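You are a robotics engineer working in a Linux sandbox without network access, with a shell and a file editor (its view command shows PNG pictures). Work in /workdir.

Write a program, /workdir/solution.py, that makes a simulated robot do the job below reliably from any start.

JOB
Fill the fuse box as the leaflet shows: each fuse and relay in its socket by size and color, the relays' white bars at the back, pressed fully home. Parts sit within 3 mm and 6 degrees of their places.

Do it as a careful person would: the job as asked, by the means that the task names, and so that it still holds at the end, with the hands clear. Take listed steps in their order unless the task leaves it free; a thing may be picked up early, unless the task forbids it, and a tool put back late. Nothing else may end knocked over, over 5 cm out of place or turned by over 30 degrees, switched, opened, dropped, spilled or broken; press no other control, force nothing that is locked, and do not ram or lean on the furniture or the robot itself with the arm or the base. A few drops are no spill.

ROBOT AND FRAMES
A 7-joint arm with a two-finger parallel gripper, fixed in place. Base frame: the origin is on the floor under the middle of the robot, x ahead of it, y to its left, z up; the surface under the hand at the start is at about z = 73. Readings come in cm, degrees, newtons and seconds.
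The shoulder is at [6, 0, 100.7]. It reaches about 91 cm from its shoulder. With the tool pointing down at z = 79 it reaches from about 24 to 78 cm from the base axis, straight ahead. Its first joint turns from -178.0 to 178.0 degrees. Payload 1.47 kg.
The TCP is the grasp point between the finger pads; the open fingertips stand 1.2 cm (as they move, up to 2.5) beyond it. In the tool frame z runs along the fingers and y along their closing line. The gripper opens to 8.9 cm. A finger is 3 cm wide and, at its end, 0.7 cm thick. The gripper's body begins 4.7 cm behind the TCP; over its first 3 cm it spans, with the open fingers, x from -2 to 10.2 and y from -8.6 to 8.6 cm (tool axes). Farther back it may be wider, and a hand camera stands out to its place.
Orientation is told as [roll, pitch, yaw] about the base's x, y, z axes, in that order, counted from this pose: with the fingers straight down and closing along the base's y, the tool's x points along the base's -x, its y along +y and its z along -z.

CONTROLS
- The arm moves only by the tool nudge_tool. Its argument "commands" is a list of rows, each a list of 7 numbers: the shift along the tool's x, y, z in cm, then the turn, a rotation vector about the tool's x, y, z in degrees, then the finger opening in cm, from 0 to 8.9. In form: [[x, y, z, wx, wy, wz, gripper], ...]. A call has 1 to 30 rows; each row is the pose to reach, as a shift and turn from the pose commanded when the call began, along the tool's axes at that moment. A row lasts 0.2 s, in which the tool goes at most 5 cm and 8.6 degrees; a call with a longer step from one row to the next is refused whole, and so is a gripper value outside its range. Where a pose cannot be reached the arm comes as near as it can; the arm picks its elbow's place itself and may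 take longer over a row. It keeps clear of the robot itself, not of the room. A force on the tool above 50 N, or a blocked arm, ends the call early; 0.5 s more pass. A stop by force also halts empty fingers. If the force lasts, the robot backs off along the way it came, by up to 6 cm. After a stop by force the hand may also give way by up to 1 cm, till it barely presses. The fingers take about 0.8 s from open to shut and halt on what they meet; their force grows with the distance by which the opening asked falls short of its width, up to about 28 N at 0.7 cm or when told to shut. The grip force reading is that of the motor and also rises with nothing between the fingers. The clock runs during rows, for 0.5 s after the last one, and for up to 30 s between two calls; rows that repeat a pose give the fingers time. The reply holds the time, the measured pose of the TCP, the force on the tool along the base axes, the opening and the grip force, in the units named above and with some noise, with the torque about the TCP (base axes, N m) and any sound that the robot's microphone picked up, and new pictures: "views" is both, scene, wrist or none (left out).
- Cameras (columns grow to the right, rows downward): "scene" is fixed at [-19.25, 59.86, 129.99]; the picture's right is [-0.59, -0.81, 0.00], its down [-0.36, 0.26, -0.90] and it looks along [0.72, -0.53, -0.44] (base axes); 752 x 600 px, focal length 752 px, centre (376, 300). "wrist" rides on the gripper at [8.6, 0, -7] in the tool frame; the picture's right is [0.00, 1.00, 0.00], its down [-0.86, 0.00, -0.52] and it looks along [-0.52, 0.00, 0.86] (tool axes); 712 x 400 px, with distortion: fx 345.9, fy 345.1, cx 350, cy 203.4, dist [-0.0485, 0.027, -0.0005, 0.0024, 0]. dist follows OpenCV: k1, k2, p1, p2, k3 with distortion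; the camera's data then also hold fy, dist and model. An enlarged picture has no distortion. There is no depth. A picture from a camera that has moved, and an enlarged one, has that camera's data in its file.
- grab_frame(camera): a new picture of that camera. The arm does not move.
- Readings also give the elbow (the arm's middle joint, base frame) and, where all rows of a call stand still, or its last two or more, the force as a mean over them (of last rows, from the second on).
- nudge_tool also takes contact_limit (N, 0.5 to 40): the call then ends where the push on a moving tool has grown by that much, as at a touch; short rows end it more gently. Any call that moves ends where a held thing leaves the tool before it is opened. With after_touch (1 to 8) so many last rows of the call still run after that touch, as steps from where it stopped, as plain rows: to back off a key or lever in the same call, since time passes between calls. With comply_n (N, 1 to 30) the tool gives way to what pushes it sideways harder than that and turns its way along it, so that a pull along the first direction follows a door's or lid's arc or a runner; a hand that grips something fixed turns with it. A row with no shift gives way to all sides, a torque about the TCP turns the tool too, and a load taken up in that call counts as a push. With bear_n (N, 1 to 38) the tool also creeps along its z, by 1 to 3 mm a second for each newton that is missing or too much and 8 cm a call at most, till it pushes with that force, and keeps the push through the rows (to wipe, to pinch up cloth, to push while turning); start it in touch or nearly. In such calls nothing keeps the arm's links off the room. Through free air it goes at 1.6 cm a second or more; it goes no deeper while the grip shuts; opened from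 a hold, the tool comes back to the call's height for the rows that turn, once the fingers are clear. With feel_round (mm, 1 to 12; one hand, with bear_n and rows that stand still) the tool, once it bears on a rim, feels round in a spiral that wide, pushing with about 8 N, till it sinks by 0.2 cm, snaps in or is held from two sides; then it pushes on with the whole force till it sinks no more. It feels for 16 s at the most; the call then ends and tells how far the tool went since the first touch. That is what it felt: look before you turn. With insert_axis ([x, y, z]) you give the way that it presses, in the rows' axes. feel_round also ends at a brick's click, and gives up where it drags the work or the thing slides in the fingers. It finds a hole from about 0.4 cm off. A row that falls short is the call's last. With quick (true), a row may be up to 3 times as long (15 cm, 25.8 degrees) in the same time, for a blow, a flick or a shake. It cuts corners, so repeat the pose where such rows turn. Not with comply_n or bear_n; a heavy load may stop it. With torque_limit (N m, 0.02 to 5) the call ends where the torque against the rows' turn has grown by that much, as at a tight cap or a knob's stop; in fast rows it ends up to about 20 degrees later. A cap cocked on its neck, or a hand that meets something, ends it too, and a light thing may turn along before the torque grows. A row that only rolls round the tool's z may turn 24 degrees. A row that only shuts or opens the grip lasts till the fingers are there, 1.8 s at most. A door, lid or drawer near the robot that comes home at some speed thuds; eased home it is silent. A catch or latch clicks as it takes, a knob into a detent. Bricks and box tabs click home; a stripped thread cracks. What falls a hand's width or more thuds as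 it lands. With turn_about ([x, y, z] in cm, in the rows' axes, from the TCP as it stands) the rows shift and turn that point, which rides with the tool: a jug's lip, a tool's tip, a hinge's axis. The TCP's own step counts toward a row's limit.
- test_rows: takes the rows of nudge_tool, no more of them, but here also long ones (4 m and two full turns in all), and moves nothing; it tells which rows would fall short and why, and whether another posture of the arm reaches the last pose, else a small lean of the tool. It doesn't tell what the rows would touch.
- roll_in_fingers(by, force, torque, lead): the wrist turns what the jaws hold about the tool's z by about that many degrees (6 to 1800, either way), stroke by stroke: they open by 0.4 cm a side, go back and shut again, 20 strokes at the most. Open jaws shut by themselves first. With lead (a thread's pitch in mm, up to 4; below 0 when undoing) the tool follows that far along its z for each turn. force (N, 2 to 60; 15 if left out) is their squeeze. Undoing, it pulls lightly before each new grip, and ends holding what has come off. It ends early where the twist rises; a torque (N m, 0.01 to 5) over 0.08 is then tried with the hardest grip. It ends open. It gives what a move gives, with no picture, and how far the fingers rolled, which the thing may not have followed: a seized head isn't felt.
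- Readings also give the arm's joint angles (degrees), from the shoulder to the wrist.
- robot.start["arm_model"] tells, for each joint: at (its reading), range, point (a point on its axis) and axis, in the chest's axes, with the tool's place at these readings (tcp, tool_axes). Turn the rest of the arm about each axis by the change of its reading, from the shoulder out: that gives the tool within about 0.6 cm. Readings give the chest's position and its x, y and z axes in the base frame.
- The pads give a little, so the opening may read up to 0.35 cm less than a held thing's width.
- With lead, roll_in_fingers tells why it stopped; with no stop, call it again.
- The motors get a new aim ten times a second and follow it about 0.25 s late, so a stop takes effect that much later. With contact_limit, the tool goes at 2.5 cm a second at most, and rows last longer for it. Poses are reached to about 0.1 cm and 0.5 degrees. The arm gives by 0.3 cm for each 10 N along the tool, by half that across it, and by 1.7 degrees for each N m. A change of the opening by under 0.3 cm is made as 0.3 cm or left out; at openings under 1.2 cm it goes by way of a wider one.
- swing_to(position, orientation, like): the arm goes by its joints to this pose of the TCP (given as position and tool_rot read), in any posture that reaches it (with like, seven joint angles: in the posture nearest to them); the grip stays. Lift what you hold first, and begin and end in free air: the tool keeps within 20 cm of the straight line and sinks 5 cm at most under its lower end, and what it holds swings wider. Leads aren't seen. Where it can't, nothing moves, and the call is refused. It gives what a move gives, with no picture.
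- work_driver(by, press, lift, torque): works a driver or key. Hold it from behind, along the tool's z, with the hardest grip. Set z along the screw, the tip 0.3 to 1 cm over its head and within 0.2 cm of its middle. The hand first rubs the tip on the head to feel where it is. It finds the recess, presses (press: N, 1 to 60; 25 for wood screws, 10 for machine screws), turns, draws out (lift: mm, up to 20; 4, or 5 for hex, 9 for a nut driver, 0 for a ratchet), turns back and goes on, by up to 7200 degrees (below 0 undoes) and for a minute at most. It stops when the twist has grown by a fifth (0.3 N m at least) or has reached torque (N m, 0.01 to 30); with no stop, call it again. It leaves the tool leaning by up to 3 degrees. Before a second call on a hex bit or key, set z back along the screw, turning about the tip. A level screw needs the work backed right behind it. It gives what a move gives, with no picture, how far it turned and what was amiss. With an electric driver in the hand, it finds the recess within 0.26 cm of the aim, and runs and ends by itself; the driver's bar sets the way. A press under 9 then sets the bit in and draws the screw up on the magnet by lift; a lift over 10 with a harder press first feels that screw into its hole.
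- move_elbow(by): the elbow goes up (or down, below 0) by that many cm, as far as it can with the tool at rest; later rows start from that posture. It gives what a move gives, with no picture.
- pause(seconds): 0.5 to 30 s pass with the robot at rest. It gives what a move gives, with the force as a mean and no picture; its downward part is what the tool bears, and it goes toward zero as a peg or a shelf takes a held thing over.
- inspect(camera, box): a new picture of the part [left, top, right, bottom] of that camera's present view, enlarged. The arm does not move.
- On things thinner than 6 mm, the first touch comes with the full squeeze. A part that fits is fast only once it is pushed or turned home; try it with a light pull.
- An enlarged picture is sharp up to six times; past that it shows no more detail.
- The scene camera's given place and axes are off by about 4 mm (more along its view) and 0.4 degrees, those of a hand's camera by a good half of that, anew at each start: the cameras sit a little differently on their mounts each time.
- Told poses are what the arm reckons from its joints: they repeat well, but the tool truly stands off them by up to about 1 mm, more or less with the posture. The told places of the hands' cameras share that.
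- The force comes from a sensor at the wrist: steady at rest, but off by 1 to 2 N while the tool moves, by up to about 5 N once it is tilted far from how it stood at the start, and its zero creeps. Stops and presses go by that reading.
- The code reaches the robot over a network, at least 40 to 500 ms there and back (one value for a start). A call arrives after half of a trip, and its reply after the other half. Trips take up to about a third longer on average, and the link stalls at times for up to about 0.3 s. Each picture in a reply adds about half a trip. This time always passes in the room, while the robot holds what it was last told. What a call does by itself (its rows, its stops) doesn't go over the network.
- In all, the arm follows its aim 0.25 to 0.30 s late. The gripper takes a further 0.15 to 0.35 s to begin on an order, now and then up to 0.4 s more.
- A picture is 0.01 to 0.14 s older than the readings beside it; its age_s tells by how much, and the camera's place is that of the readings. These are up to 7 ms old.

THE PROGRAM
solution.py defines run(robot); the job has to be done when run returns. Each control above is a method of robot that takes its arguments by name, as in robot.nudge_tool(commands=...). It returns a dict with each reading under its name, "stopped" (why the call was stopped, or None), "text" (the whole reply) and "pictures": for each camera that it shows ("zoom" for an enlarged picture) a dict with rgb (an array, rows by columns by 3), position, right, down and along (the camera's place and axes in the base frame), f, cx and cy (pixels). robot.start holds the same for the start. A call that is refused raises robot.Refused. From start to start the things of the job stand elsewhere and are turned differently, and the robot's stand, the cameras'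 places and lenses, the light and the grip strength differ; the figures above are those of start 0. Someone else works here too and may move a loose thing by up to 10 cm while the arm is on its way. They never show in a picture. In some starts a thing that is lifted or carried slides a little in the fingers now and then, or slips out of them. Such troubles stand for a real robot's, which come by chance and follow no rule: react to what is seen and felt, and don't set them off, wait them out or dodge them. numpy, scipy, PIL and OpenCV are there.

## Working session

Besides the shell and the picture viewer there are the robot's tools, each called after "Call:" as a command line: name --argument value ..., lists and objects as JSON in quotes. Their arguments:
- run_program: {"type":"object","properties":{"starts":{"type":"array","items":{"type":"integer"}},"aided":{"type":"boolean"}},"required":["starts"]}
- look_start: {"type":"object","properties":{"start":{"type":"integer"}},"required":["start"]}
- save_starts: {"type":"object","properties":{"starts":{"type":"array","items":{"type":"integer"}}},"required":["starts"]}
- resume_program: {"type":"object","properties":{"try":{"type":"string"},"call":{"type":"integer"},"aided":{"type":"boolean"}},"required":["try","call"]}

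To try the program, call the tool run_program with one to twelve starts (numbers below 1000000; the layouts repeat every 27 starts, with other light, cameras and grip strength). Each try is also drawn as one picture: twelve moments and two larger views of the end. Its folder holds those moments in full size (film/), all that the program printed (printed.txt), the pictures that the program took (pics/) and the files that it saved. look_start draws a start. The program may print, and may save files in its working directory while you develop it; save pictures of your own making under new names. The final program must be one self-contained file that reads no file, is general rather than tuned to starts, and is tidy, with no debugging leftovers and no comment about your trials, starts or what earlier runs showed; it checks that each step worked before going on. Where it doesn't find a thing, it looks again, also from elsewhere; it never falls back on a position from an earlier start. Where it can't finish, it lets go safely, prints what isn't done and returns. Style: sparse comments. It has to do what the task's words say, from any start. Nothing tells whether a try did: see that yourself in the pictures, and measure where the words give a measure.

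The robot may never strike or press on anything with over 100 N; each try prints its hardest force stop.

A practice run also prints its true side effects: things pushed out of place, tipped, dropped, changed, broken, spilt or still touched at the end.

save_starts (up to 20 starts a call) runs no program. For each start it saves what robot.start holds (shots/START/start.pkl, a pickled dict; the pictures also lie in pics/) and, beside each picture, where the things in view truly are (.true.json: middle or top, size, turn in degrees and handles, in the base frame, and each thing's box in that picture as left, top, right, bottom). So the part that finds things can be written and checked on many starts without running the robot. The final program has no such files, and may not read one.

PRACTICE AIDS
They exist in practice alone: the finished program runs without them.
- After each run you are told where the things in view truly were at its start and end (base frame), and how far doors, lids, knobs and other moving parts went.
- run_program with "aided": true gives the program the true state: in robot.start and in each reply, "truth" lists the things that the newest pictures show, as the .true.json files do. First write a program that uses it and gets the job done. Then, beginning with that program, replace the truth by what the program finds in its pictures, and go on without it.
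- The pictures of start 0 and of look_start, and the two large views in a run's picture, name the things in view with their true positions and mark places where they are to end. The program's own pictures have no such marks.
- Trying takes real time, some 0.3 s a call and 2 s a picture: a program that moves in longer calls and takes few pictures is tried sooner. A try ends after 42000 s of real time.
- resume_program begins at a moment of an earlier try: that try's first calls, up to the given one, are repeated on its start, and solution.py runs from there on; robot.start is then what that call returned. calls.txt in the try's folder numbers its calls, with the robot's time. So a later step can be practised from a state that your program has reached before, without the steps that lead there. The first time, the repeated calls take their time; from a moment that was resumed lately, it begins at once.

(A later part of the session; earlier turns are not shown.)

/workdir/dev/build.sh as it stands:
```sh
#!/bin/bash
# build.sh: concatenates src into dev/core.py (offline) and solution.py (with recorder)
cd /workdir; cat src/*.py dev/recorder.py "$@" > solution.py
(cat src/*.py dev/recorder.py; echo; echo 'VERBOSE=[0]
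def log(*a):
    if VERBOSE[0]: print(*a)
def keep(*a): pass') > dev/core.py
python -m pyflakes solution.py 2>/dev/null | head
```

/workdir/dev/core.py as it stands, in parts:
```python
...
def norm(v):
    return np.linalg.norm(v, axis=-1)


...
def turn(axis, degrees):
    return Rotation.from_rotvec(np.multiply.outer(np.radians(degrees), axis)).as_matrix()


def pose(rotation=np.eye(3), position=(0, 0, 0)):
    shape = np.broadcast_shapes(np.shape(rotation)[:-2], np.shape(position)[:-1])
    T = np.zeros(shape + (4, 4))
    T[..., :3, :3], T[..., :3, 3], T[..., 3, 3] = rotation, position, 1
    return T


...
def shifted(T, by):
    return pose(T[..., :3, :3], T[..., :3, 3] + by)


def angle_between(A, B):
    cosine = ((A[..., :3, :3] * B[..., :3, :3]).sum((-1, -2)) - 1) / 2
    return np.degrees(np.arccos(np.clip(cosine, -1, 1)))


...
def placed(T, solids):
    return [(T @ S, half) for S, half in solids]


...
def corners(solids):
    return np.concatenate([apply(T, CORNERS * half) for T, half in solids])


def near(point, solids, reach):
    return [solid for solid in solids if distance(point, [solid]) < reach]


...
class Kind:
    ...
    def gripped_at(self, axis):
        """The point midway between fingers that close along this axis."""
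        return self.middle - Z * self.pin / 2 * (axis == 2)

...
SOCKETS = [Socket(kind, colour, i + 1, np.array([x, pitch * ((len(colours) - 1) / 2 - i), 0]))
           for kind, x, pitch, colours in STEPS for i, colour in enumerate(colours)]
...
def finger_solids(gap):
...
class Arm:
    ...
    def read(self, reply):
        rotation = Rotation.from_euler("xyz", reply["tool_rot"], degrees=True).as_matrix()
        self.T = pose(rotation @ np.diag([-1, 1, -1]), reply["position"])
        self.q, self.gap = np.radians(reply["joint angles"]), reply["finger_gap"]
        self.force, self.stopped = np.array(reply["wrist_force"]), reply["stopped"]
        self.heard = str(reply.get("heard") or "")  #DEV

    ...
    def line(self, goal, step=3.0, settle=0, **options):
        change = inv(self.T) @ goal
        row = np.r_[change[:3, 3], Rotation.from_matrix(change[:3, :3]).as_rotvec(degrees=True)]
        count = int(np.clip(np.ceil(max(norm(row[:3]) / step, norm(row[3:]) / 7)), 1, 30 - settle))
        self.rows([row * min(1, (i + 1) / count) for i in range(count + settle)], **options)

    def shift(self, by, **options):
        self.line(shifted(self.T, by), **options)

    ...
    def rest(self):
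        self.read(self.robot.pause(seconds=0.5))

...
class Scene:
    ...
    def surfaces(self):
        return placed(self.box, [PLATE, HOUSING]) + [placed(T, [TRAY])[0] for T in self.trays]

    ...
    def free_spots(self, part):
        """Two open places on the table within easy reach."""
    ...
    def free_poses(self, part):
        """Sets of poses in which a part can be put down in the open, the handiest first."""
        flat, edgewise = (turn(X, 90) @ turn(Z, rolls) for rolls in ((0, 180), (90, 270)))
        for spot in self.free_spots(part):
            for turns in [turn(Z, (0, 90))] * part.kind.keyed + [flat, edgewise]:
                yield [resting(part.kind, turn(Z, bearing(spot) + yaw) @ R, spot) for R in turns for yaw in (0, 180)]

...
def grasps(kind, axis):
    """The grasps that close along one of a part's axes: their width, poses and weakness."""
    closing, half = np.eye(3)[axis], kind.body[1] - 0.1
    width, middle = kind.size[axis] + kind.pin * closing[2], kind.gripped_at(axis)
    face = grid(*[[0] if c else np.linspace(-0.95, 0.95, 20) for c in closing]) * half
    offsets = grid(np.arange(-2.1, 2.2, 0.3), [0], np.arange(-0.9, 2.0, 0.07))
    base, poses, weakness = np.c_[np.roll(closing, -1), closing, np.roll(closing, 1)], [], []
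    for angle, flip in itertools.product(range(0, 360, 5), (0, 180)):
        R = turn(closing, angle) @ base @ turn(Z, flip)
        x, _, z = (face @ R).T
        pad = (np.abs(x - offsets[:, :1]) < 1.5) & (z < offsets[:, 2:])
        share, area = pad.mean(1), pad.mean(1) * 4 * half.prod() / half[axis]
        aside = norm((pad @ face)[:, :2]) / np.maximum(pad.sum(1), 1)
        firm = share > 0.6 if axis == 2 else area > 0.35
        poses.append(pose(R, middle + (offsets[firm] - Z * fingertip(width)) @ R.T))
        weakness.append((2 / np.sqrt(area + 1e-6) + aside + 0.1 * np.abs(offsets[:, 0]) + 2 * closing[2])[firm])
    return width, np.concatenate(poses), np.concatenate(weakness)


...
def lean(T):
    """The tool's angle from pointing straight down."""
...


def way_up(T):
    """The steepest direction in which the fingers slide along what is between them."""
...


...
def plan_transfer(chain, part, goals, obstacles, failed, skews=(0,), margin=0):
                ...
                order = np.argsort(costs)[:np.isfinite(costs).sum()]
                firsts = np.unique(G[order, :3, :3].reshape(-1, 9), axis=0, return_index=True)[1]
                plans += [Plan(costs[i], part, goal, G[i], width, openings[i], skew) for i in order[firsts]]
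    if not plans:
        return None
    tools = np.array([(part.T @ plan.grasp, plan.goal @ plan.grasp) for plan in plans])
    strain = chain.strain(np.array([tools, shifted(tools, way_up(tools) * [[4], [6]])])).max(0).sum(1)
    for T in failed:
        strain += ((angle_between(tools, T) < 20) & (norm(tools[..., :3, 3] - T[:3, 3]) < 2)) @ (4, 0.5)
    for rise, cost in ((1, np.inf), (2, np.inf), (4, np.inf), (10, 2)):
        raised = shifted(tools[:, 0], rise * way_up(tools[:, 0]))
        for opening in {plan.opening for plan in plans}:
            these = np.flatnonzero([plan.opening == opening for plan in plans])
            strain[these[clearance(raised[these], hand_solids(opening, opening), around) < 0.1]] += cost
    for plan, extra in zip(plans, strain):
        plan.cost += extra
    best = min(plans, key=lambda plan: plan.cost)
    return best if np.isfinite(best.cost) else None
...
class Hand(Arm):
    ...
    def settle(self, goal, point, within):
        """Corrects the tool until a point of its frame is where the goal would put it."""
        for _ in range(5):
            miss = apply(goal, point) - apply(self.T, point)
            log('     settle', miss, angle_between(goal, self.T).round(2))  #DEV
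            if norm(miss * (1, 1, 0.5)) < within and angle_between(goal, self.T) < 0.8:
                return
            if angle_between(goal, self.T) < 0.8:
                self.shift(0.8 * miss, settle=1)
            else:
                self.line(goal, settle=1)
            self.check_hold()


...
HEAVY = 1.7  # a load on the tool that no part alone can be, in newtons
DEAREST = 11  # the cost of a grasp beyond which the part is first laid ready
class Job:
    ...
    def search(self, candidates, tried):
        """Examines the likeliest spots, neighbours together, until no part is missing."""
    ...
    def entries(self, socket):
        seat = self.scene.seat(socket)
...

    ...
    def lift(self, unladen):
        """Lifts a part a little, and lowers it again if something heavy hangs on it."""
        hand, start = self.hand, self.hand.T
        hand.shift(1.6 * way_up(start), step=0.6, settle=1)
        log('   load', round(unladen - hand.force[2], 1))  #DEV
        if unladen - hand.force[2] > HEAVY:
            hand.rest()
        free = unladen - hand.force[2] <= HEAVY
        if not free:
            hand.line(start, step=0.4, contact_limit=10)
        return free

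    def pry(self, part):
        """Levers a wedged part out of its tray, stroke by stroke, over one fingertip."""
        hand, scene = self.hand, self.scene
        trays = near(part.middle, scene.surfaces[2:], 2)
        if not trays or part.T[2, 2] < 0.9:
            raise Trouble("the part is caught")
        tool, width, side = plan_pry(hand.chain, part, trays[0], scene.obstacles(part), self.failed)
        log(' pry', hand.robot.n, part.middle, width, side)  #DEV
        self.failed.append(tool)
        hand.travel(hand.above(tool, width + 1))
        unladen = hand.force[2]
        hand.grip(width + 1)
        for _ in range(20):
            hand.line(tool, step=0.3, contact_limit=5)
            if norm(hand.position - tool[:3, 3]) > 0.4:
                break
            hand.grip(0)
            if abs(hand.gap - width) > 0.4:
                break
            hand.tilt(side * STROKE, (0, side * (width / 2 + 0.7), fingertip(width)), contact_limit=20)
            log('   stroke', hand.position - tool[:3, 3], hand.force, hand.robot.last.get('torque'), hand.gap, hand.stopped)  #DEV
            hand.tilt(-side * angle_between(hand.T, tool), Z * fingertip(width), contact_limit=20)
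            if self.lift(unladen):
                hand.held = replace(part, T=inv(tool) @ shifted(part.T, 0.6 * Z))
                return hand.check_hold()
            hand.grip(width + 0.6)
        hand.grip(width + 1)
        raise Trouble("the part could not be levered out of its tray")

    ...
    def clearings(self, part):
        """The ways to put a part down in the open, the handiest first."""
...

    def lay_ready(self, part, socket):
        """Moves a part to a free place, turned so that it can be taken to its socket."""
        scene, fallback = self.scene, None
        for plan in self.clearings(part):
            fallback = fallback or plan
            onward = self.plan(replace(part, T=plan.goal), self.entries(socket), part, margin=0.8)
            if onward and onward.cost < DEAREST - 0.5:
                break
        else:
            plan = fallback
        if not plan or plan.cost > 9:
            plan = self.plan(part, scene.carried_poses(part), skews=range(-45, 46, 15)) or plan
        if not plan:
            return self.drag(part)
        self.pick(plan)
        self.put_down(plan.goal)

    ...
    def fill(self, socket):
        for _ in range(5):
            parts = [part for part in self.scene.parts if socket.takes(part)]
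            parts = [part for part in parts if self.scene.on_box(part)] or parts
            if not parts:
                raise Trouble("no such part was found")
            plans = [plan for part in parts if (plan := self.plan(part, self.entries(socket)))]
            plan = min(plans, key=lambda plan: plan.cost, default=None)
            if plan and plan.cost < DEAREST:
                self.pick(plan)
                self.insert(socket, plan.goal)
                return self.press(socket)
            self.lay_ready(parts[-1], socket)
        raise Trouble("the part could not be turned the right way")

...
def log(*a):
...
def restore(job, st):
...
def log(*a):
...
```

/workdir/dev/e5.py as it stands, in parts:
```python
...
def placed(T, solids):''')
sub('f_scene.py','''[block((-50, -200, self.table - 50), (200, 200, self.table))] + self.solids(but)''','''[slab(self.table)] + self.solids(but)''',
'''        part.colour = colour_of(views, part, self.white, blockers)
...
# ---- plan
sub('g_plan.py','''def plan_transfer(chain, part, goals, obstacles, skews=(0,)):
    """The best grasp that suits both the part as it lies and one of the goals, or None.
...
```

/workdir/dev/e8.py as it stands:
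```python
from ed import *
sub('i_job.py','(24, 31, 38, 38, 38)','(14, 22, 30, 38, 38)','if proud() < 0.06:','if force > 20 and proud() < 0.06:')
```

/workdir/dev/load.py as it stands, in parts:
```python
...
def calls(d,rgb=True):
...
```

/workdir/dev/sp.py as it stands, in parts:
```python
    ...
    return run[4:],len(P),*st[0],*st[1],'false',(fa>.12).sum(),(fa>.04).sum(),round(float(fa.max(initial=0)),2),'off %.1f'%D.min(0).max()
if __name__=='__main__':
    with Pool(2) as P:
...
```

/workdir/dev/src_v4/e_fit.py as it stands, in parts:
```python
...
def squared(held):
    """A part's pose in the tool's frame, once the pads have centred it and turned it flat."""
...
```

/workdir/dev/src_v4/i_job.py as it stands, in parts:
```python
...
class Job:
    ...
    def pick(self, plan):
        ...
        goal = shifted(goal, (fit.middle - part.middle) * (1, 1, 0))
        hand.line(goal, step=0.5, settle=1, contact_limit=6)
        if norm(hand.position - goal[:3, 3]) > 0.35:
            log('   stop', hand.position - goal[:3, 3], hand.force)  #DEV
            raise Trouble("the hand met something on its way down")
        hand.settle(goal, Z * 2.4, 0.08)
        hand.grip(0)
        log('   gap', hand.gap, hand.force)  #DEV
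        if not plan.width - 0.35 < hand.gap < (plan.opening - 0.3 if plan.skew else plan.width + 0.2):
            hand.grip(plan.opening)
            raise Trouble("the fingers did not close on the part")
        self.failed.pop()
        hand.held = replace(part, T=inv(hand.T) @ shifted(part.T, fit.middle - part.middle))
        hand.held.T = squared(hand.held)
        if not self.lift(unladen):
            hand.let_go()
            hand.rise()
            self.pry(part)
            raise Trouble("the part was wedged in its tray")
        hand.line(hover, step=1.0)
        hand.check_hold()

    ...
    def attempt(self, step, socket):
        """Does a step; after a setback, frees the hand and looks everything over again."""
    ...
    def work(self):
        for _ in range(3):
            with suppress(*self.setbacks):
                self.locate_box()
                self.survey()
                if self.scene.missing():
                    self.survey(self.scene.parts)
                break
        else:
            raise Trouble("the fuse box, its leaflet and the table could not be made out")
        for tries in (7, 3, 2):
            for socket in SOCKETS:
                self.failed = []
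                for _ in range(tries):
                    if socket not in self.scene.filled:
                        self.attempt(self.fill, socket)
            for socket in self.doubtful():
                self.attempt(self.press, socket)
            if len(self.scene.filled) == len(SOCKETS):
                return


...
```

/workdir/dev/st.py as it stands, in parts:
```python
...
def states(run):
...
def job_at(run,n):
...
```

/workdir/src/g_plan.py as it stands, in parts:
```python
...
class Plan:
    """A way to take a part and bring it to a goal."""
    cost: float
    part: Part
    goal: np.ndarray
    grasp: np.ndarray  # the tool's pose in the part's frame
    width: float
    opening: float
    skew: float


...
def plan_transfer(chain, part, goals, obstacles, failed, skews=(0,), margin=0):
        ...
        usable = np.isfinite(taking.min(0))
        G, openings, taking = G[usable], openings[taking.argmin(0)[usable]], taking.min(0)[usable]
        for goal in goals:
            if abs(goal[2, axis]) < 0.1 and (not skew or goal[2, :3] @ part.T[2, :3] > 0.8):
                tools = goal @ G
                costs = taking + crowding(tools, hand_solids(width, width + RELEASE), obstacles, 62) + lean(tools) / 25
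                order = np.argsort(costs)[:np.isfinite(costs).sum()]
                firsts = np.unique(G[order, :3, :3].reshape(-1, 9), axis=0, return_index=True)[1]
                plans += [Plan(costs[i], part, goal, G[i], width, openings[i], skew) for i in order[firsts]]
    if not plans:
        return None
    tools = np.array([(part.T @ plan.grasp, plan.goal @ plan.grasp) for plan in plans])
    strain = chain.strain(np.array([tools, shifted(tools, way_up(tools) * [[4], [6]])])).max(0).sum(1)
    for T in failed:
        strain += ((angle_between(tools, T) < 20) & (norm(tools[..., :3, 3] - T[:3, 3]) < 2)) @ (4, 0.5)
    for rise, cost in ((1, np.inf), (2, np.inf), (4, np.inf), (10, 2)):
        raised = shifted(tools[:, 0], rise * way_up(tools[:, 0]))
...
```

```bash
cd /workdir; for f in runs/*/log.txt; do awk -v f=$(basename $(dirname $f)) '/ pick /{p=$0} /^   gap/{ if (p ~ /width (3.4|3.1|3.7)/) print f, p, $2}' $f; done | sed -E 's/ +/ /g' | cut -c1-150; grep -n "def squared" -A14 src/e_fit.py; grep -n "def recognise" -A50 src/e_fit.py
```

```text
013_start0 pick 1216 pink cartridge fuse [70.94 48.17 73.62] cost 8.3 width 3.1 open 4.3 lean 25 -> 25 3.09
013_start0 pick 1586 green cartridge fuse [62.11 15.57 73.64] cost 8.5 width 3.1 open 4.5 lean 0 -> 0 3.26
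013_start2 pick 2323 yellow maxi fuse [ 59.18 -15.32 73.8 ] cost 5.5 width 3.4 open 4.6 lean 9 -> 0 3.4
014_start1 pick 645 pink cartridge fuse [ 74.82 -28.06 73.6 ] cost 6.1 width 3.1 open 4.3 skew 0 lean 10 -> 10 0.0
014_start1 pick 787 green cartridge fuse [82.16 32.21 73.63] cost 8.4 width 3.1 open 4.3 skew 0 lean 30 -> 30 3.07
014_start26 pick 714 green cartridge fuse [74.88 28.11 73.65] cost 5.7 width 3.1 open 4.3 skew 0 lean 10 -> 10 3.08
014_start6 pick 844 yellow cartridge fuse [54.86 17.67 74.09] cost 6.2 width 3.1 open 3.7 skew 0 lean 1 -> 0 3.09
014_start6 pick 898 green cartridge fuse [58.2 21.47 73.52] cost 8.4 width 3.1 open 4.5 skew 15 lean 0 -> 0 3.27
014_start6 pick 994 yellow maxi fuse [ 60.17 -10.94 73.36] cost 8.6 width 3.4 open 5.2 skew 15 lean 1 -> 0 2.37
014_start6 pick 1061 yellow maxi fuse [ 59.3 -11.05 73.37] cost 5.0 width 3.4 open 4.6 skew 0 lean 1 -> 0 3.36
015_start10 pick 398 grey large relay [ 71.23 -12.78 78.7 ] cost 9.0 width 3.7 open 4.9 skew 0 lean 65 -> 25 3.69
015_start10 pick 643 blue small relay [ 65.75 -45.7 73.83] cost 6.7 width 3.7 open 4.9 skew 0 lean 20 -> 20 3.69
015_start10 pick 1686 pink cartridge fuse [ 76.67 -32.94 73.71] cost 6.7 width 3.1 open 4.3 skew 0 lean 20 -> 20 3.07
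015_start10 pick 6498 yellow maxi fuse [52.66 -5.27 73.47] cost 4.9 width 3.4 open 4.6 skew 0 lean 0 -> 0 3.41
015_start12 pick 322 grey large relay [ 48.83 -48.26 74.4 ] cost 8.1 width 3.7 open 4.9 skew 0 lean 60 -> 30 3.69
015_start12 pick 934 black small relay [79.49 33.73 73.8 ] cost 8.9 width 3.7 open 4.9 skew 0 lean 25 -> 25 3.69
015_start12 pick 1262 red cartridge fuse [58.5 6.52 77.87] cost 5.6 width 3.1 open 4.3 skew 0 lean 1 -> 0 3.07
015_start12 pick 1348 yellow cartridge fuse [54.25 21.66 73.6 ] cost 5.2 width 3.1 open 4.3 skew 0 lean 1 -> 0 3.07
015_start12 pick 1406 green cartridge fuse [68.71 47.19 73.67] cost 6.7 width 3.1 open 4.3 skew 0 lean 21 -> 20 3.07
015_start12 pick 2888 orange maxi fuse [ 36.58 -15.95 73.43] cost 6.0 width 3.4 open 4.6 skew 0 lean 1 -> 0 3.41
015_start13 pick 551 black large relay [80.28 19.51 74.5 ] cost 5.2 width 3.7 open 4.9 skew 0 lean 15 -> 15 3.67
015_start13 pick 625 blue small relay [ 80.38 -25.33 73.84] cost 6.8 width 3.7 open 4.9 skew 0 lean 16 -> 15 3.67
015_start14 pick 328 grey large relay [82.03 -8.26 74.37] cost 5.4 width 3.7 open 4.9 skew 0 lean 15 -> 15 3.68
015_start14 pick 761 black small relay [80.82 20.54 73.75] cost 6.4 width 3.7 open 4.9 skew 0 lean 15 -> 15 3.68
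015_start14 pick 1634 yellow maxi fuse [ 65.35 -24.14 73.84] cost 5.2 width 3.4 open 4.6 skew 0 lean 17 -> 0 3.36
015_start8 pick 1401 blue maxi fuse [48.44 23.82 73.43] cost 4.9 width 3.4 open 4.6 skew 0 lean 0 -> 0 3.4
015_start9 pick 287 black large relay [ 49.66 -50.23 74.35] cost 7.7 width 3.7 open 4.9 skew 0 lean 60 -> 30 3.69
016_start17 pick 732 black small relay [62.49 -4.87 77.98] cost 4.7 width 3.7 open 4.9 skew 0 lean 1 -> 0 3.68
016_start17 pick 1565 yellow maxi fuse [ 62.48 -20.45 73.48] cost 5.0 width 3.4 open 4.6 skew 0 lean 1 -> 0 3.39
016_start20 pick 1285 yellow maxi fuse [53.49 11.53 73.95] cost 9.7 width 3.4 open 5.2 skew -15 lean 1 -> 0 3.77
016_start21 pick 505 black large relay [75.56 23.52 74.74] cost 4.0 width 3.7 open 4.9 skew 0 lean 5 -> 5 3.69
016_start21 pick 1262 green cartridge fuse [76.45 33.11 73.98] cost 7.2 width 3.1 open 4.3 skew 0 lean 20 -> 20 3.08
016_start22 pick 637 blue small relay [ 85.84 -28.96 73.77] cost 10.7 width 3.7 open 4.9 skew 0 lean 60 -> 60 3.68
016_start22 pick 951 red cartridge fuse [51.17 43.03 73.63] cost 4.7 width 3.1 open 4.3 skew 0 lean 0 -> 0 3.08
016_start23 pick 1078 black small relay [62.44 5.76 73.79] cost 4.7 width 3.7 open 4.9 skew 0 lean 0 -> 0 3.68
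017_start11 pick 233 pink cartridge fuse [ 79.18 -21.17 73.66] cost 6.1 width 3.1 open 4.3 skew 0 lean 15 -> 15 3.07
017_start11 pick 258 red cartridge fuse [51.61 40.88 73.67] cost 5.8 width 3.1 open 4.3 skew 0 lean 1 -> 0 3.07
017_start11 pick 283 yellow maxi fuse [ 65.12 -15.3 73.73] cost 5.1 width 3.4 open 4.6 skew 0 lean 10 -> 0 3.41
017_start11 pick 309 yellow cartridge fuse [61.09 13.2 74.16] cost 5.0 width 3.1 open 4.3 skew 0 lean 1 -> 0 3.07
017_start24 pick 338 black large relay [ 46.02 -41.36 74.4 ] cost 8.0 width 3.7 open 4.9 skew 0 lean 45 -> 45 3.68
017_start7 pick 378 blue small relay [ 79.43 -15.87 73.82] cost 5.1 width 3.7 open 4.9 skew 0 lean 10 -> 10 3.68
017_start7 pick 403 black large relay [78.29 17.3 74.45] cost 8.0 width 3.7 open 4.9 skew 0 lean 45 -> 45 3.68
017_start8 pick 387 black large relay [ 47.27 -43.96 74.39] cost 7.6 width 3.7 open 4.9 skew 0 lean 60 -> 30 3.68
025_start27 pick 1021 green cartridge fuse [62.11 15.58 73.67] cost 8.4 width 3.1 open 4.3 skew 0 lean 30 -> 30 3.07
025_start27 pick 1211 orange maxi fuse [ 48.44 -30.14 73.48] cost 5.0 width 3.4 open 4.6 skew 0 lean 0 -> 0 3.39
025_start29 pick 316 blue small relay [ 79.11 -18.51 73.74] cost 6.3 width 3.7 open 4.9 skew 0 lean 10 -> 10 3.72
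025_start29 pick 1019 yellow maxi fuse [ 59.3 -15.22 73.67] cost 5.4 width 3.4 open 4.6 skew 0 lean 9 -> 0 3.4
025_start30 pick 541 pink cartridge fuse [ 74.45 -33.04 73.66] cost 6.6 width 3.1 open 4.3 skew 0 lean 15 -> 15 3.07
025_start30 pick 889 blue maxi fuse [54.55 21.43 73.52] cost 5.5 width 3.4 open 4.6 skew 0 lean 2 -> 0 2.21
025_start30 pick 955 blue maxi fuse [54.5 20.36 73.49] cost 6.2 width 3.4 open 4.6 skew 0 lean 1 -> 0 3.36
025_start31 pick 214 black large relay [ 41.88 -47.15 74.39] cost 7.6 width 3.7 open 4.9 skew 0 lean 60 -> 30 3.7
025_start32 pick 398 blue small relay [ 77.34 -36.85 73.86] cost 6.8 width 3.7 open 4.9 skew 0 lean 20 -> 20 3.68
025_start32 pick 520 blue small relay [ 73.78 -30.13 73.87] cost 6.8 width 3.7 open 4.3 skew 0 lean 10 -> 10 3.68
025_start32 pick 1039 yellow maxi fuse [ 59.29 -19.38 73.92] cost 5.4 width 3.4 open 4.6 skew 0 lean 15 -> 0 2.2
025_start32 pick 1112 yellow maxi fuse [ 60.16 -19.47 73.9 ] cost 7.0 width 3.4 open 4.0 skew 0 lean 9 -> 5 3.39
025_start34 pick 365 blue small relay [ 81.32 -32.5 73.77] cost 7.7 width 3.7 open 4.9 skew 0 lean 30 -> 30 3.67
025_start34 pick 481 blue small relay [ 79.49 -15.88 73.77] cost 6.5 width 3.7 open 4.9 skew 0 lean 10 -> 10 3.67
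025_start37 pick 365 blue small relay [ 65.74 -45.64 73.77] cost 6.7 width 3.7 open 4.9 skew 0 lean 20 -> 20 3.68
025_start37 pick 676 pink cartridge fuse [ 76.65 -32.86 73.63] cost 7.3 width 3.1 open 4.3 skew 0 lean 15 -> 15 3.07
025_start45 pick 322 black large relay [90.02 18.22 74.37] cost 7.6 width 3.7 open 4.9 skew 0 lean 60 -> 30 3.72
025_start45 pick 379 blue small relay [ 82.51 -30.84 73.75] cost 7.6 width 3.7 open 4.9 skew 0 lean 30 -> 30 3.69
026_start38 pick 628 red cartridge fuse [51.6 40.86 73.64] cost 5.8 width 3.1 open 4.3 skew 0 lean 1 -> 0 3.08
026_start38 pick 691 pink cartridge fuse [ 79.18 -21.24 73.64] cost 6.6 width 3.1 open 4.3 skew 0 lean 15 -> 15 3.08
026_start38 pick 751 yellow cartridge fuse [61.09 13.15 74.11] cost 5.0 width 3.1 open 4.3 skew 0 lean 0 -> 0 3.08
026_start38 pick 1319 yellow maxi fuse [ 65.1 -15.35 73.69] cost 5.1 width 3.4 open 4.6 skew 0 lean 9 -> 0 3.4
026_start39 pick 516 black small relay [79.44 33.57 73.82] cost 7.7 width 3.7 open 4.9 skew 0 lean 25 -> 25 3.68
026_start39 pick 709 yellow cartridge fuse [54.23 21.56 73.69] cost 5.2 width 3.1 open 4.3 skew 0 lean 0 -> 0 3.08
026_start39 pick 766 green cartridge fuse [68.67 47.05 73.69] cost 7.1 width 3.1 open 4.3 skew 0 lean 20 -> 20 3.08
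026_start41 pick 422 blue small relay [ 80.56 -41.13 73.77] cost 13.2 width 3.7 open 5.3 skew 15 lean 35 -> 35 4.08
026_start41 pick 489 black small relay [80.9 20.49 73.78] cost 6.3 width 3.7 open 4.9 skew 0 lean 16 -> 15 3.69
026_start41 pick 734 pink cartridge fuse [78.02 37.92 73.64] cost 8.9 width 3.1 open 4.3 skew 0 lean 30 -> 30 3.08
026_start41 pick 914 yellow maxi fuse [ 65.31 -24.23 73.85] cost 5.4 width 3.4 open 4.6 skew 0 lean 17 -> 0 3.4
026_start43 pick 937 green cartridge fuse [77.22 48.94 73.63] cost 11.8 width 3.1 open 4.3 skew 0 lean 55 -> 55 3.08
026_start46 pick 414 blue small relay [ 78.73 -36.97 73.8 ] cost 9.5 width 3.7 open 4.9 skew 0 lean 35 -> 35 3.67
026_start46 pick 654 black small relay [79.2 18.65 73.8 ] cost 5.2 width 3.7 open 4.9 skew 0 lean 10 -> 10 3.67
026_start46 pick 1157 orange maxi fuse [ 51.38 -41.32 73.48] cost 4.9 width 3.4 open 4.6 skew 0 lean 0 -> 0 3.35
026_start51 pick 293 grey large relay [ 74.1 -46.49 74.45] cost 6.5 width 3.7 open 4.9 skew 0 lean 40 -> 40 3.68
026_start52 pick 878 pink cartridge fuse [ 77.43 -22.59 73.64] cost 5.7 width 3.1 open 4.3 skew 0 lean 10 -> 10 3.08
026_start52 pick 1158 green cartridge fuse [73.15 47.98 73.65] cost 8.0 width 3.1 open 4.3 skew 0 lean 30 -> 30 3.08
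028_start114 pick 1639 yellow cartridge fuse [54.81 17.66 74.14] cost 5.8 width 3.1 open 3.7 skew 0 lean 1 -> 0 3.07
028_start114 pick 1701 green cartridge fuse [58.22 21.45 73.63] cost 8.4 width 3.1 open 4.5 skew 15 lean 0 -> 0 3.29
028_start114 pick 2034 yellow maxi fuse [ 60.17 -10.92 73.44] cost 8.7 width 3.4 open 5.2 skew 15 lean 1 -> 0 2.36
028_start114 pick 2103 yellow maxi fuse [ 59.25 -10.88 73.44] cost 5.5 width 3.4 open 4.6 skew 0 lean 0 -> 0 2.23
028_start114 pick 2164 yellow maxi fuse [ 58.19 -10.97 73.44] cost 5.4 width 3.4 open 4.6 skew 0 lean 0 -> 0 3.35
028_start116 pick 973 blue maxi fuse [48.44 23.88 73.44] cost 5.0 width 3.4 open 4.6 skew 0 lean 0 -> 0 3.4
028_start117 pick 294 black large relay [ 49.61 -50.35 74.4 ] cost 7.5 width 3.7 open 4.9 skew 0 lean 60 -> 30 3.69
028_start125 pick 1016 yellow maxi fuse [ 62.44 -20.38 73.47] cost 5.0 width 3.4 open 4.6 skew 0 lean 1 -> 0 3.37
028_start132 pick 286 grey large relay [ 74.11 -46.49 74.43] cost 6.5 width 3.7 open 4.9 skew 0 lean 40 -> 40 3.67
031_start163 pick 910 pink cartridge fuse [ 74.87 -28. 73.68] cost 6.0 width 3.1 open 4.3 skew 0 lean 10 -> 10 3.07
031_start163 pick 1010 green cartridge fuse [82.16 32.29 73.68] cost 8.4 width 3.1 open 4.3 skew 0 lean 30 -> 30 3.07
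031_start168 pick 1170 yellow cartridge fuse [54.83 17.71 74.18] cost 10.7 width 3.1 open 3.9 skew 30 lean 0 -> 0 2.69
031_start168 pick 1563 green cartridge fuse [58.22 21.51 73.67] cost 8.4 width 3.1 open 4.5 skew 15 lean 0 -> 0 3.29
031_start168 pick 1841 yellow maxi fuse [ 60.19 -10.87 73.48] cost 8.6 width 3.4 open 5.2 skew 15 lean 0 -> 0 2.34
031_start168 pick 1930 yellow maxi fuse [ 59.45 -10.77 73.48] cost 4.9 width 3.4 open 4.6 skew 0 lean 0 -> 0 3.39
031_start170 pick 1952 blue maxi fuse [48.52 23.95 73.62] cost 4.9 width 3.4 open 4.6 skew 0 lean 1 -> 0 2.2
031_start170 pick 2040 blue maxi fuse [48.14 22.79 73.62] cost 5.4 width 3.4 open 4.6 skew 0 lean 1 -> 0 2.2
031_start170 pick 2122 blue maxi fuse [47.93 21.5 73.62] cost 4.9 width 3.4 open 4.6 skew 0 lean 1 -> 0 2.2
031_start170 pick 2207 blue maxi fuse [47.85 20.42 73.62] cost 5.7 width 3.4 open 4.6 skew 0 lean 1 -> 0 2.2
031_start170 pick 2292 blue maxi fuse [47.82 19.36 73.62] cost 4.9 width 3.4 open 4.6 skew 0 lean 1 -> 0 2.2
031_start170 pick 2376 blue maxi fuse [47.79 18.09 73.62] cost 6.6 width 3.4 open 4.6 skew 0 lean 1 -> 0 2.2
031_start173 pick 801 red cartridge fuse [51.64 40.91 73.67] cost 6.1 width 3.1 open 4.3 skew 0 lean 1 -> 0 3.08
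031_start173 pick 1010 pink cartridge fuse [ 79.22 -21.18 73.67] cost 6.6 width 3.1 open 4.3 skew 0 lean 15 -> 15 3.08
031_start173 pick 1077 yellow cartridge fuse [61.13 13.18 74.17] cost 5.0 width 3.1 open 4.3 skew 0 lean 0 -> 0 3.08
031_start173 pick 1247 yellow maxi fuse [ 65.17 -15.31 73.73] cost 5.1 width 3.4 open 4.6 skew 0 lean 9 -> 0 3.35
031_start176 pick 537 black small relay [80.9 20.46 73.81] cost 6.4 width 3.7 open 4.9 skew 0 lean 15 -> 15 3.68
031_start176 pick 894 yellow maxi fuse [ 65.25 -24.22 73.9 ] cost 5.6 width 3.4 open 4.6 skew 0 lean 18 -> 0 2.2
031_start176 pick 974 yellow maxi fuse [ 64.02 -24.53 73.81] cost 9.6 width 3.4 open 5.2 skew 15 lean 14 -> 4 2.28
031_start176 pick 1052 yellow maxi fuse [ 63.02 -24.8 73.79] cost 5.2 width 3.4 open 4.6 skew 0 lean 12 -> 0 3.36
031_start180 pick 343 black large relay [90.03 18.35 74.41] cost 7.9 width 3.7 open 4.9 skew 0 lean 50 -> 50 3.69
031_start180 pick 417 blue small relay [ 82.56 -30.73 73.78] cost 7.7 width 3.7 open 4.9 skew 0 lean 30 -> 30 3.69
031_start184 pick 497 blue small relay [ 85.88 -29.02 73.77] cost 10.9 width 3.7 open 4.9 skew 0 lean 60 -> 60 3.69
031_start184 pick 728 red cartridge fuse [51.23 43.05 73.64] cost 4.7 width 3.1 open 4.3 skew 0 lean 0 -> 0 3.07
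031_start186 pick 338 grey large relay [ 74.05 -46.53 74.42] cost 6.5 width 3.7 open 4.9 skew 0 lean 40 -> 40 3.67
207:def squared(held):
208-    """A part's pose in the tool's frame, once the pads have centred it and turned it flat."""
209-    R = held.T[:3, :3]
210-    axis = np.abs(R[1]).argmax()
211-    twist = Rotation.from_rotvec(np.cross(R[:, axis] * np.sign(R[1, axis]), Y)).as_matrix()
212-    middle = held.kind.gripped_at(axis)
213-    return pose(twist @ R, apply(held.T, middle) * (1, 0, 1) - twist @ R @ middle)
214-
215-
175:def recognise(views, centre, kinds, levels, blockers, leaning=False):
176-    """The part that the views show near the centre, resting at one of the levels."""
177-    guesses = []
178-    for kind, (z, holed) in itertools.product(kinds, levels):
179-        for R in rests(kind, leaning):
180-            for sunk in range(1 + (holed and R[2, 2] > 0.8)):
181-                guesses.append((kind, resting(kind, R, np.r_[centre[:2], z], sunk)))
182-    likely = likely_poses(views, centre, guesses, blockers, 48 if leaning else 16)
183-    return max((fit_part(views, kind, T, blockers) for kind, T in likely), key=lambda fit: fit.evidence)
184-
185-
186-def colour_of(views, part, white, blockers):
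187-    """Goes mostly by the upper faces and by the darker ones, which have the least glare."""
188-    shades, weights = [], []
189-    for view, axis, side in itertools.product(views, np.eye(3), (-1, 1)):
190-        local = grid(*[[side] if a else np.linspace(-0.75, 0.75, 5) for a in axis])
191-        points = apply(part.T, part.kind.middle + part.kind.body[1] * local[(np.abs(local) == 0.75).any(1)])
192-        points = points[view.shows(points) & ~hidden(view.eye, points, blockers + view.fingers)]
193-        normal = part.T[:3, :3] @ axis * side
194-        if len(points) > 5 and unit(view.eye - part.middle) @ normal > 0.25:
195-            shades.append(np.median(view.sample(points[None])[0], 0) / white)
196-            weights.append(np.exp(3 * normal[2] - 5.5 * shades[-1].min()))
197-    if not shades:
198-        return None
199-    shade = np.average(shades, 0, weights)
200-    if np.ptp(shade) < 0.19:
201-        colour = "black" if np.mean(shades, 1).min() < 0.48 else "grey"
202-    else:
203-        colour = min(HUES, key=lambda name: abs((hue(shade) - HUES[name] + 180) % 360 - 180))
204-    return colour if any((s.kind, s.colour) == (part.kind, colour) for s in SOCKETS) else None
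205-
206-
207-def squared(held):
208-    """A part's pose in the tool's frame, once the pads have centred it and turned it flat."""
209-    R = held.T[:3, :3]
210-    axis = np.abs(R[1]).argmax()
211-    twist = Rotation.from_rotvec(np.cross(R[:, axis] * np.sign(R[1, axis]), Y)).as_matrix()
212-    middle = held.kind.gripped_at(axis)
213-    return pose(twist @ R, apply(held.T, middle) * (1, 0, 1) - twist @ R @ middle)
214-
215-
```

```bash
cd /workdir/dev; cat > fs2.py <<'E'
from st import *
import re,collections
D=collections.defaultdict(list)
for d in sorted(glob.glob(f'/workdir/runs/0[23]*')):
    if not os.path.exists(d+'/calls.pkl'): continue
    C=calls(d,False)
    for n,name,k,r,tag in C:
        if k.get('bear_n') and k.get('comply_n'):
            m=re.search(r'limit at (\d+) N',r.get('stopped') or '')
            if m or r.get('heard'): D[k['bear_n']].append(int(m.group(1)) if m else 0)
for k,v in sorted(D.items()): print(k,sorted(collections.Counter(v).items()))
E
python fs2.py
```

```text
14 [(0, 86)]
22 [(0, 205), (50, 6)]
30 [(0, 180), (50, 53), (53, 1), (56, 1)]
38 [(0, 13), (50, 1), (68, 1)]
```

```bash
cd /workdir/dev; cat ed.py; grep -n "def rests" -A16 ../src/e_fit.py; python - <<'E'
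from ed import *
import os; os.chdir('/workdir')
def sub(f,a,b):
    p=f'/workdir/src/{f}.py';s=open(p).read();assert s.count(a)==1,(f,a,s.count(a));open(p,'w').write(s.replace(a,b))
sub('g_plan','''        firm = share > 0.6 if axis == 2 else area > 0.35
''','''        firm = (share > 0.6) & pad[:, norm(face) < 0.28].all(1) if axis == 2 else area > 0.35
''')
sub('g_plan','''        strain += ((angle_between(tools, T) < 20) & (norm(tools[..., :3, 3] - T[:3, 3]) < 2)) @ (4, 0.5)
''','''        alike = (angle_between(tools, T) < 20) + 0.6 * (angle_between(tools, T @ pose(turn(Z, 180))) < 20)
        strain += (alike * (norm(tools[..., :3, 3] - T[:3, 3]) < 3)) @ (4, 0.5)
''')
sub('f_scene','''        for spot in self.free_spots(part):
            for turns in [turn(Z, (0, 90))] * part.kind.keyed + [flat, edgewise]:
''','''        upright, upturned = (turn(Z, (0, 90)) @ turn(X, roll) for roll in (0, 180))
        for spot in self.free_spots(part):
            for turns in (upright, flat, edgewise) if part.kind.keyed else (flat, edgewise, upturned):
''')
sub('i_job','''        hand.shift(1.6 * way_up(start), step=0.6, settle=1)
        log('   load', round(unladen - hand.force[2], 1))  #DEV
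        if unladen - hand.force[2] > HEAVY:
            hand.rest()
        free = unladen - hand.force[2] <= HEAVY
        if not free:
            hand.line(start, step=0.4, contact_limit=10)
        return free
''','''        for height in (1.6, 3.0):
            hand.line(shifted(start, height * way_up(start)), step=0.6, settle=1)
            hand.rest()
            log('   load', round(unladen - hand.force[2], 1))  #DEV
            if unladen - hand.force[2] > HEAVY:
                hand.line(start, step=0.4, contact_limit=10)
                return False
        return True
''')
sub('i_job','near(part.middle, scene.surfaces[2:], 2)','near(part.T[:3, 3], scene.surfaces[2:], 2)')
sub('i_job','part.T[2, 2] < 0.9','part.T[2, 2] < 0.85')
sub('i_job','''        scene, fallback = self.scene, None
        for plan in self.clearings(part):
            fallback = fallback or plan
''','''        scene, plans = self.scene, []
        for plan in self.clearings(part):
            plans.append(plan)
''')
sub('i_job','''        else:
            plan = fallback
        if not plan or plan.cost > 9:
''','''        else:  # resting on another face, it may have a way on
            plan = min(plans, key=lambda plan: plan.goal[2, :3] @ part.T[2, :3] > 0.8, default=None)
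        if not plan or plan.cost > 9 and norm((plan.goal - part.T)[:2, 3]) > 5:
''')
sub('i_job','''        for _ in range(5):
            parts = [part''','''        for allowance in (0, 0, 2, 4, 8):
            parts = [part''')
sub('i_job','if plan and plan.cost < DEAREST:','if plan and plan.cost < DEAREST + allowance:')
E
./build.sh; cat > u1.py <<'E'
from st import *
def chain(run,n,sock):
    J=job_at(run,n);s=J.scene;J.failed=[]
    def pick(plan): 
        print(' pick',round(plan.cost,1),plan.width,plan.skew,plan.part.middle,plan.part.T[2,:3],'->',plan.goal[:3,3],plan.goal[2,:3],lean(plan.part.T@plan.grasp).round(),lean(plan.goal@plan.grasp).round(),'tip',(corners(placed(plan.part.T@plan.grasp,finger_solids(plan.width)))[:,2].min()-s.table).round(2));J.p=plan.part;s.parts.remove(plan.part)
    J.pick=pick;J.put_down=lambda g:s.parts.append(replace(J.p,T=g));J.insert=lambda *a:print(' insert');J.press=lambda *a:0;J.drag=lambda p:print(' drag')
    print(run,sock)
    try: J.fill(sock)
    except Trouble as e: print(e)
if __name__=='__main__':
    chain('031_start170',2987,SOCKETS[16]);chain('031_start170',1952,SOCKETS[16]);chain('031_start168',1841,SOCKETS[19]);chain('031_start176',894,SOCKETS[15]);chain('031_start173',1247,SOCKETS[15])
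E
time python u1.py
```

```text
def sub(f,*pairs):
    f='/workdir/src/'+f;s=open(f).read()
    for a,b in zip(pairs[::2],pairs[1::2]):
        assert a in s,(f,a); s=s.replace(a,b)
    open(f,'w').write(s)
def cut(f,a,b,new):
    f='/workdir/src/'+f;s=open(f).read();i=s.index(a);j=s.index(b,i) if b else len(s);open(f,'w').write(s[:i]+new+s[j:])
99:def rests(kind, leaning=False):
100-    """The turns that put one of a part's faces down or, for a leaning part, any side of it."""
101-    if leaning:
102-        sides = [turn(Y, tilt) @ turn(Z, roll) for tilt in range(18, 180, 18)
103-                 for roll in np.arange(0, 179, 180 / round(10 * np.sin(np.radians(tilt))))]
104-    else:
105-        sides = [np.eye(3), turn(X, 90), turn(Y, 90), turn(X, 180)] + [turn(X, -90), turn(Y, -90)] * kind.keyed
106-    return (turn(Z, np.arange(0, 360, 15 if leaning else 10))[:, None] @ sides).reshape(-1, 3, 3)
107-
108-
109-def resting(kind, R, spot, sunk=False):
110-    """The pose of a part that rests on a spot, turned by R; a sunk one has its blades in a hole."""
111-    lowest = (corners([kind.body] if sunk else kind.solids) @ R[2]).min()
112-    return pose(R, spot - (R @ kind.middle) * (1, 1, 0) - Z * lowest)
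113-
114-
115-def likely_poses(views, centre, guesses, blockers, count):
031_start170 maxi fuse 3 (blue)
 pick 3.1 2.9 0 [39.46 23.58 73.6 ] [ 0.  1. -0.] -> [38.89 24.46 73.59] [0. 1. 0.] 0.0 0.0 tip 0.3
 pick 3.1 2.9 0 [39.45 23.52 73.59] [0. 1. 0.] -> [38.89 24.46 73.59] [0. 1. 0.] 0.0 0.0 tip 0.3
 pick 3.1 2.9 0 [39.45 23.52 73.59] [0. 1. 0.] -> [38.89 24.46 73.59] [0. 1. 0.] 0.0 0.0 tip 0.3
 pick 3.1 2.9 0 [39.45 23.52 73.59] [0. 1. 0.] -> [38.89 24.46 73.59] [0. 1. 0.] 0.0 0.0 tip 0.3
 pick 3.1 2.9 0 [39.45 23.52 73.59] [0. 1. 0.] -> [38.89 24.46 73.59] [0. 1. 0.] 0.0 0.0 tip 0.3
the part could not be turned the right way
031_start170 maxi fuse 3 (blue)
 pick 5.5 3.4000000000000004 0 [48.52 23.95 73.62] [ 0.02 -1.   -0.  ] -> [40.01 22.57 73.59] [ 0. -1.  0.] 1.0 0.0 tip 0.16
 pick 7.7 2.9 0 [39.45 23.52 73.59] [ 0. -1.  0.] -> [53.48  1.74 77.82] [0. 0. 1.] 65.0 25.0 tip 0.17
 insert
031_start168 maxi fuse 6 (yellow)
 pick 9.0 3.4000000000000004 15 [ 60.19 -10.87  73.48] [0. 1. 0.] -> [40.54 24.03 73.47] [0. 1. 0.] 0.0 0.0 tip 0.15
 pick 8.2 2.9 0 [39.44 24.03 73.47] [0. 1. 0.] -> [53.47 -3.46 77.7 ] [0. 0. 1.] 60.0 30.0 tip 0.22
 insert
031_start176 maxi fuse 2 (yellow)
 drag
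 drag
 drag
 drag
 drag
the part could not be turned the right way
031_start173 maxi fuse 2 (yellow)
 pick 5.7 3.4000000000000004 0 [ 65.17 -15.31  73.73] [-0.15  0.99 -0.05] -> [44.79 -9.95 73.46] [0. 1. 0.] 9.0 0.0 tip 0.16
 pick 7.8 2.9 0 [ 44.52 -11.02  73.46] [0. 1. 0.] -> [58.53  5.08 77.69] [0. 0. 1.] 65.0 25.0 tip 0.17
 insert
real	1m27.653s
user	1m26.344s
sys	0m1.967s
```

```bash
cd /workdir/dev; python - <<'E'
from ed import *
sub('g_plan.py','''        firm = (share > 0.6) & pad[:, norm(face) < 0.28].all(1) if axis == 2 else area > 0.35
''','''        firm = share > 0.6 if axis == 2 else area > 0.35
        on_blades = closing[2] * (12 - 10 * pad[:, norm(face) < 0.28].mean(1))
''','+ 0.1 * np.abs(offsets[:, 0]) + 2 * closing[2])','+ 0.1 * np.abs(offsets[:, 0]) + on_blades)')
E
./build.sh; cat > u3.py <<'E'
from st import *
J=job_at('031_start170',2987);s=J.scene;J.failed=[]
part=s.parts[0];sock=SOCKETS[16]
for goals in s.free_poses(part): print(len(goals),goals[0][2], (p:=J.plan(part,goals)) and p.cost)
for plan in J.clearings(part):
    o=J.plan(replace(part,T=plan.goal),J.entries(sock),part,margin=0.8)
    print(round(plan.cost,1),plan.width,plan.goal[:3,3],plan.goal[2,:3],'->',o and (round(o.cost,1)))
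E
python u3.py; grep -n "def free_poses" -A9 core.py;  grep -n "def lay_ready" -A22 core.py
```

```text
4 [ 0.    1.    0.   73.59] 3.136115593210821
4 [ 1.    0.    0.   74.59] None
4 [ 0.    0.   -1.   75.34] None
4 [ 0.    1.    0.   73.59] 3.136056304309606
4 [ 1.    0.    0.   74.59] None
4 [ 0.    0.   -1.   75.34] None
3.1 2.9 [38.89 24.46 73.59] [0. 1. 0.] -> None
3.1 2.9 [40.01 22.57 73.59] [0. 1. 0.] -> None
3.1 2.9 [ 38.96 -23.93  73.59] [0. 1. 0.] -> None
3.1 2.9 [ 40.07 -22.03  73.59] [0. 1. 0.] -> None
1080:    def free_poses(self, part):
1081-        """Sets of poses in which a part can be put down in the open, the handiest first."""
1082-        flat, edgewise = (turn(X, 90) @ turn(Z, rolls) for rolls in ((0, 180), (90, 270)))
1083-        upright, upturned = (turn(Z, (0, 90)) @ turn(X, roll) for roll in (0, 180))
1084-        for spot in self.free_spots(part):
1085-            for turns in (upright, flat, edgewise) if part.kind.keyed else (flat, edgewise, upturned):
1086-                yield [resting(part.kind, turn(Z, bearing(spot) + yaw) @ R, spot) for R in turns for yaw in (0, 180)]
1087-
1088-    def carried_poses(self, part):
1089-        """Poses in the open in which a part rests on the same face as now."""
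1677:    def lay_ready(self, part, socket):
1678-        """Moves a part to a free place, turned so that it can be taken to its socket."""
1679-        scene, plans = self.scene, []
1680-        for plan in self.clearings(part):
1681-            plans.append(plan)
1682-            onward = self.plan(replace(part, T=plan.goal), self.entries(socket), part, margin=0.8)
1683-            if onward and onward.cost < DEAREST - 0.5:
1684-                break
1685-        else:  # resting on another face, it may have a way on
1686-            plan = min(plans, key=lambda plan: plan.goal[2, :3] @ part.T[2, :3] > 0.8, default=None)
1687-        if not plan or plan.cost > 9 and norm((plan.goal - part.T)[:2, 3]) > 5:
1688-            plan = self.plan(part, scene.carried_poses(part), skews=range(-45, 46, 15)) or plan
1689-        if not plan:
1690-            return self.drag(part)
1691-        self.pick(plan)
1692-        self.put_down(plan.goal)
1693-
1694-    def insert(self, socket, entry):
1695-        """Puts the held part's blades into the socket and lets go."""
1696-        hand, scene, tips = self.hand, self.scene, -Z * socket.kind.pin
1697-
1698-        def tool_at(height):
1699-            return shifted(entry, error + Z * (height + socket.kind.pin - HALF_IN)) @ inv(hand.held.T)
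```

```bash
cd /workdir/dev; cat > u3.py <<'E'
from st import *
J=job_at('031_start170',2987);s=J.scene;J.failed=[]
part=s.parts[0];sock=SOCKETS[16]
goals=next(s.free_poses(part))
for g in goals[:2]:
  p=replace(part,T=g)
  for up in (0,0.15,0.3,0.45,0.6):
    o=J.plan(p,[shifted(e,up*Z) for e in J.entries(sock)],part)
    print(g[:3,2],up,o and (round(o.cost,1),lean(g@o.grasp).round(),lean(o.goal@o.grasp).round()))
  for gs in s.free_poses(part): print('   ',gs[0][2], (o:=J.plan(p,gs,part)) and o.cost)
E
python u3.py
```

```text
[ 0.51 -0.86  0.  ] 0 None
[ 0.51 -0.86  0.  ] 0.15 None
[ 0.51 -0.86  0.  ] 0.3 None
[ 0.51 -0.86  0.  ] 0.45 None
[ 0.51 -0.86  0.  ] 0.6 None
    [ 0.    1.    0.   73.59] 3.1265241463815023
    [ 1.    0.    0.   74.59] None
    [ 0.    0.   -1.   75.34] None
    [ 0.    1.    0.   73.59] 3.1265042714652482
    [ 1.    0.    0.   74.59] None
    [ 0.    0.   -1.   75.34] None
[-0.51  0.86  0.  ] 0 None
[-0.51  0.86  0.  ] 0.15 None
[-0.51  0.86  0.  ] 0.3 None
[-0.51  0.86  0.  ] 0.45 None
[-0.51  0.86  0.  ] 0.6 None
    [ 0.    1.    0.   73.59] 3.1265241817984895
    [ 1.    0.    0.   74.59] None
    [ 0.    0.   -1.   75.34] None
    [ 0.    1.    0.   73.59] 3.126504281882009
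    [ 1.    0.    0.   74.59] None
    [ 0.    0.   -1.   75.34] None
```

```bash
cd /workdir/dev; python - <<'E'
from ed import *
sub('f_scene.py','''        upright, upturned = (turn(Z, (0, 90)) @ turn(X, roll) for roll in (0, 180))
        for spot in self.free_spots(part):
            for turns in (upright, flat, edgewise) if part.kind.keyed else (flat, edgewise, upturned):
''','''        for spot in self.free_spots(part):
            for turns in [turn(Z, (0, 90))] * part.kind.keyed + [flat, edgewise]:
''')
sub('i_job.py','''        scene, plans = self.scene, []
        for plan in self.clearings(part):
            plans.append(plan)
''','''        scene, fallback = self.scene, None
        for plan in self.clearings(part):
            fallback = fallback or plan
''','''        else:  # resting on another face, it may have a way on
            plan = min(plans, key=lambda plan: plan.goal[2, :3] @ part.T[2, :3] > 0.8, default=None)
        if not plan or plan.cost > 9 and norm((plan.goal - part.T)[:2, 3]) > 5:
''','''        else:
            plan = fallback
        if not plan or plan.cost > 9:
''','for tries in (7, 3, 2):','for tries in (10, 3, 2):')
E
./build.sh; sed -i "s/chain('031_start170',2987,SOCKETS\[16\]);//" u1.py; python u1.py
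```

```text
031_start170 maxi fuse 3 (blue)
 pick 5.5 3.4000000000000004 0 [48.52 23.95 73.62] [ 0.02 -1.   -0.  ] -> [40.01 22.57 73.59] [ 0. -1.  0.] 1.0 0.0 tip 0.16
 pick 7.7 2.9 0 [39.45 23.52 73.59] [ 0. -1.  0.] -> [53.48  1.74 77.82] [0. 0. 1.] 65.0 25.0 tip 0.17
 insert
031_start168 maxi fuse 6 (yellow)
 pick 9.0 3.4000000000000004 15 [ 60.19 -10.87  73.48] [0. 1. 0.] -> [40.54 24.03 73.47] [0. 1. 0.] 0.0 0.0 tip 0.15
 pick 8.2 2.9 0 [39.44 24.03 73.47] [0. 1. 0.] -> [53.47 -3.46 77.7 ] [0. 0. 1.] 60.0 30.0 tip 0.22
 insert
031_start176 maxi fuse 2 (yellow)
 pick 11.6 3.4000000000000004 15 [ 64.02 -24.53  73.81] [ 0.24  0.97 -0.01] -> [ 45.   -10.11  73.47] [0. 1. 0.] 14.0 4.0 tip 0.2
 pick 8.1 2.9 0 [45.   -9.01 73.47] [0. 1. 0.] -> [63.5  -4.92 77.7 ] [0. 0. 1.] 65.0 25.0 tip 0.17
 insert
031_start173 maxi fuse 2 (yellow)
 pick 5.7 3.4000000000000004 0 [ 65.17 -15.31  73.73] [-0.15  0.99 -0.05] -> [44.79 -9.95 73.46] [0. 1. 0.] 9.0 0.0 tip 0.16
 pick 7.8 2.9 0 [ 44.52 -11.02  73.46] [0. 1. 0.] -> [58.53  5.08 77.69] [0. 0. 1.] 65.0 25.0 tip 0.17
 insert
```

```bash
cd /workdir/dev; python - <<'E'
from ed import *
sub('g_plan.py','''    width: float
''','''    axis: int
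    width: float
''','Plan(costs[i], part, goal, G[i], width,','Plan(costs[i], part, goal, G[i], axis, width,')
sub('e_fit.py','def squared(held):','def squared(held, gap):','    middle = held.kind.gripped_at(axis)\n','    middle = held.kind.gripped_at(axis) if gap > held.kind.size[axis] + 0.5 else held.kind.middle\n')
sub('i_job.py','squared(hand.held)','squared(hand.held, hand.gap)','''        if not plan.width - 0.35 < hand.gap < (plan.opening - 0.3 if plan.skew else plan.width + 0.2):
''','''        by_body = abs(hand.gap - part.kind.size[plan.axis]) < 0.2  # a finger may pass over the blades
        if not (by_body or plan.width - 0.35 < hand.gap < (plan.opening - 0.3 if plan.skew else plan.width + 0.2)):
''')
E
grep -n "squared(" ../src/*.py; cat > mkres.py <<'E'
from st import *
import base64,zlib
# mkres.py RUN N SOCKETINDEX... -> res.py
st=[s for s in states(sys.argv[1]) if s[0]>=int(sys.argv[2])][0];print('call',st[0])
open('/workdir/dev/res.py','w').write(f'''
import base64, zlib
def _work3(self):
    restore(self, _pk.loads(zlib.decompress(base64.b64decode({base64.b64encode(zlib.compress(pickle.dumps(st)))!r}))))
    for socket in [SOCKETS[i] for i in {[int(a) for a in sys.argv[3:]]}]:
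        self.failed = []
        for _ in range(4):
            if socket not in self.scene.filled: self.attempt(self.fill, socket)
Job.work = _work3
''')
E
python mkres.py 031_start180 649 5; ./build.sh dev/res.py
```

```text
../src/e_fit.py:207:def squared(held, gap):
../src/i_job.py:195:        hand.held.T = squared(hand.held, hand.gap)
call 649
```

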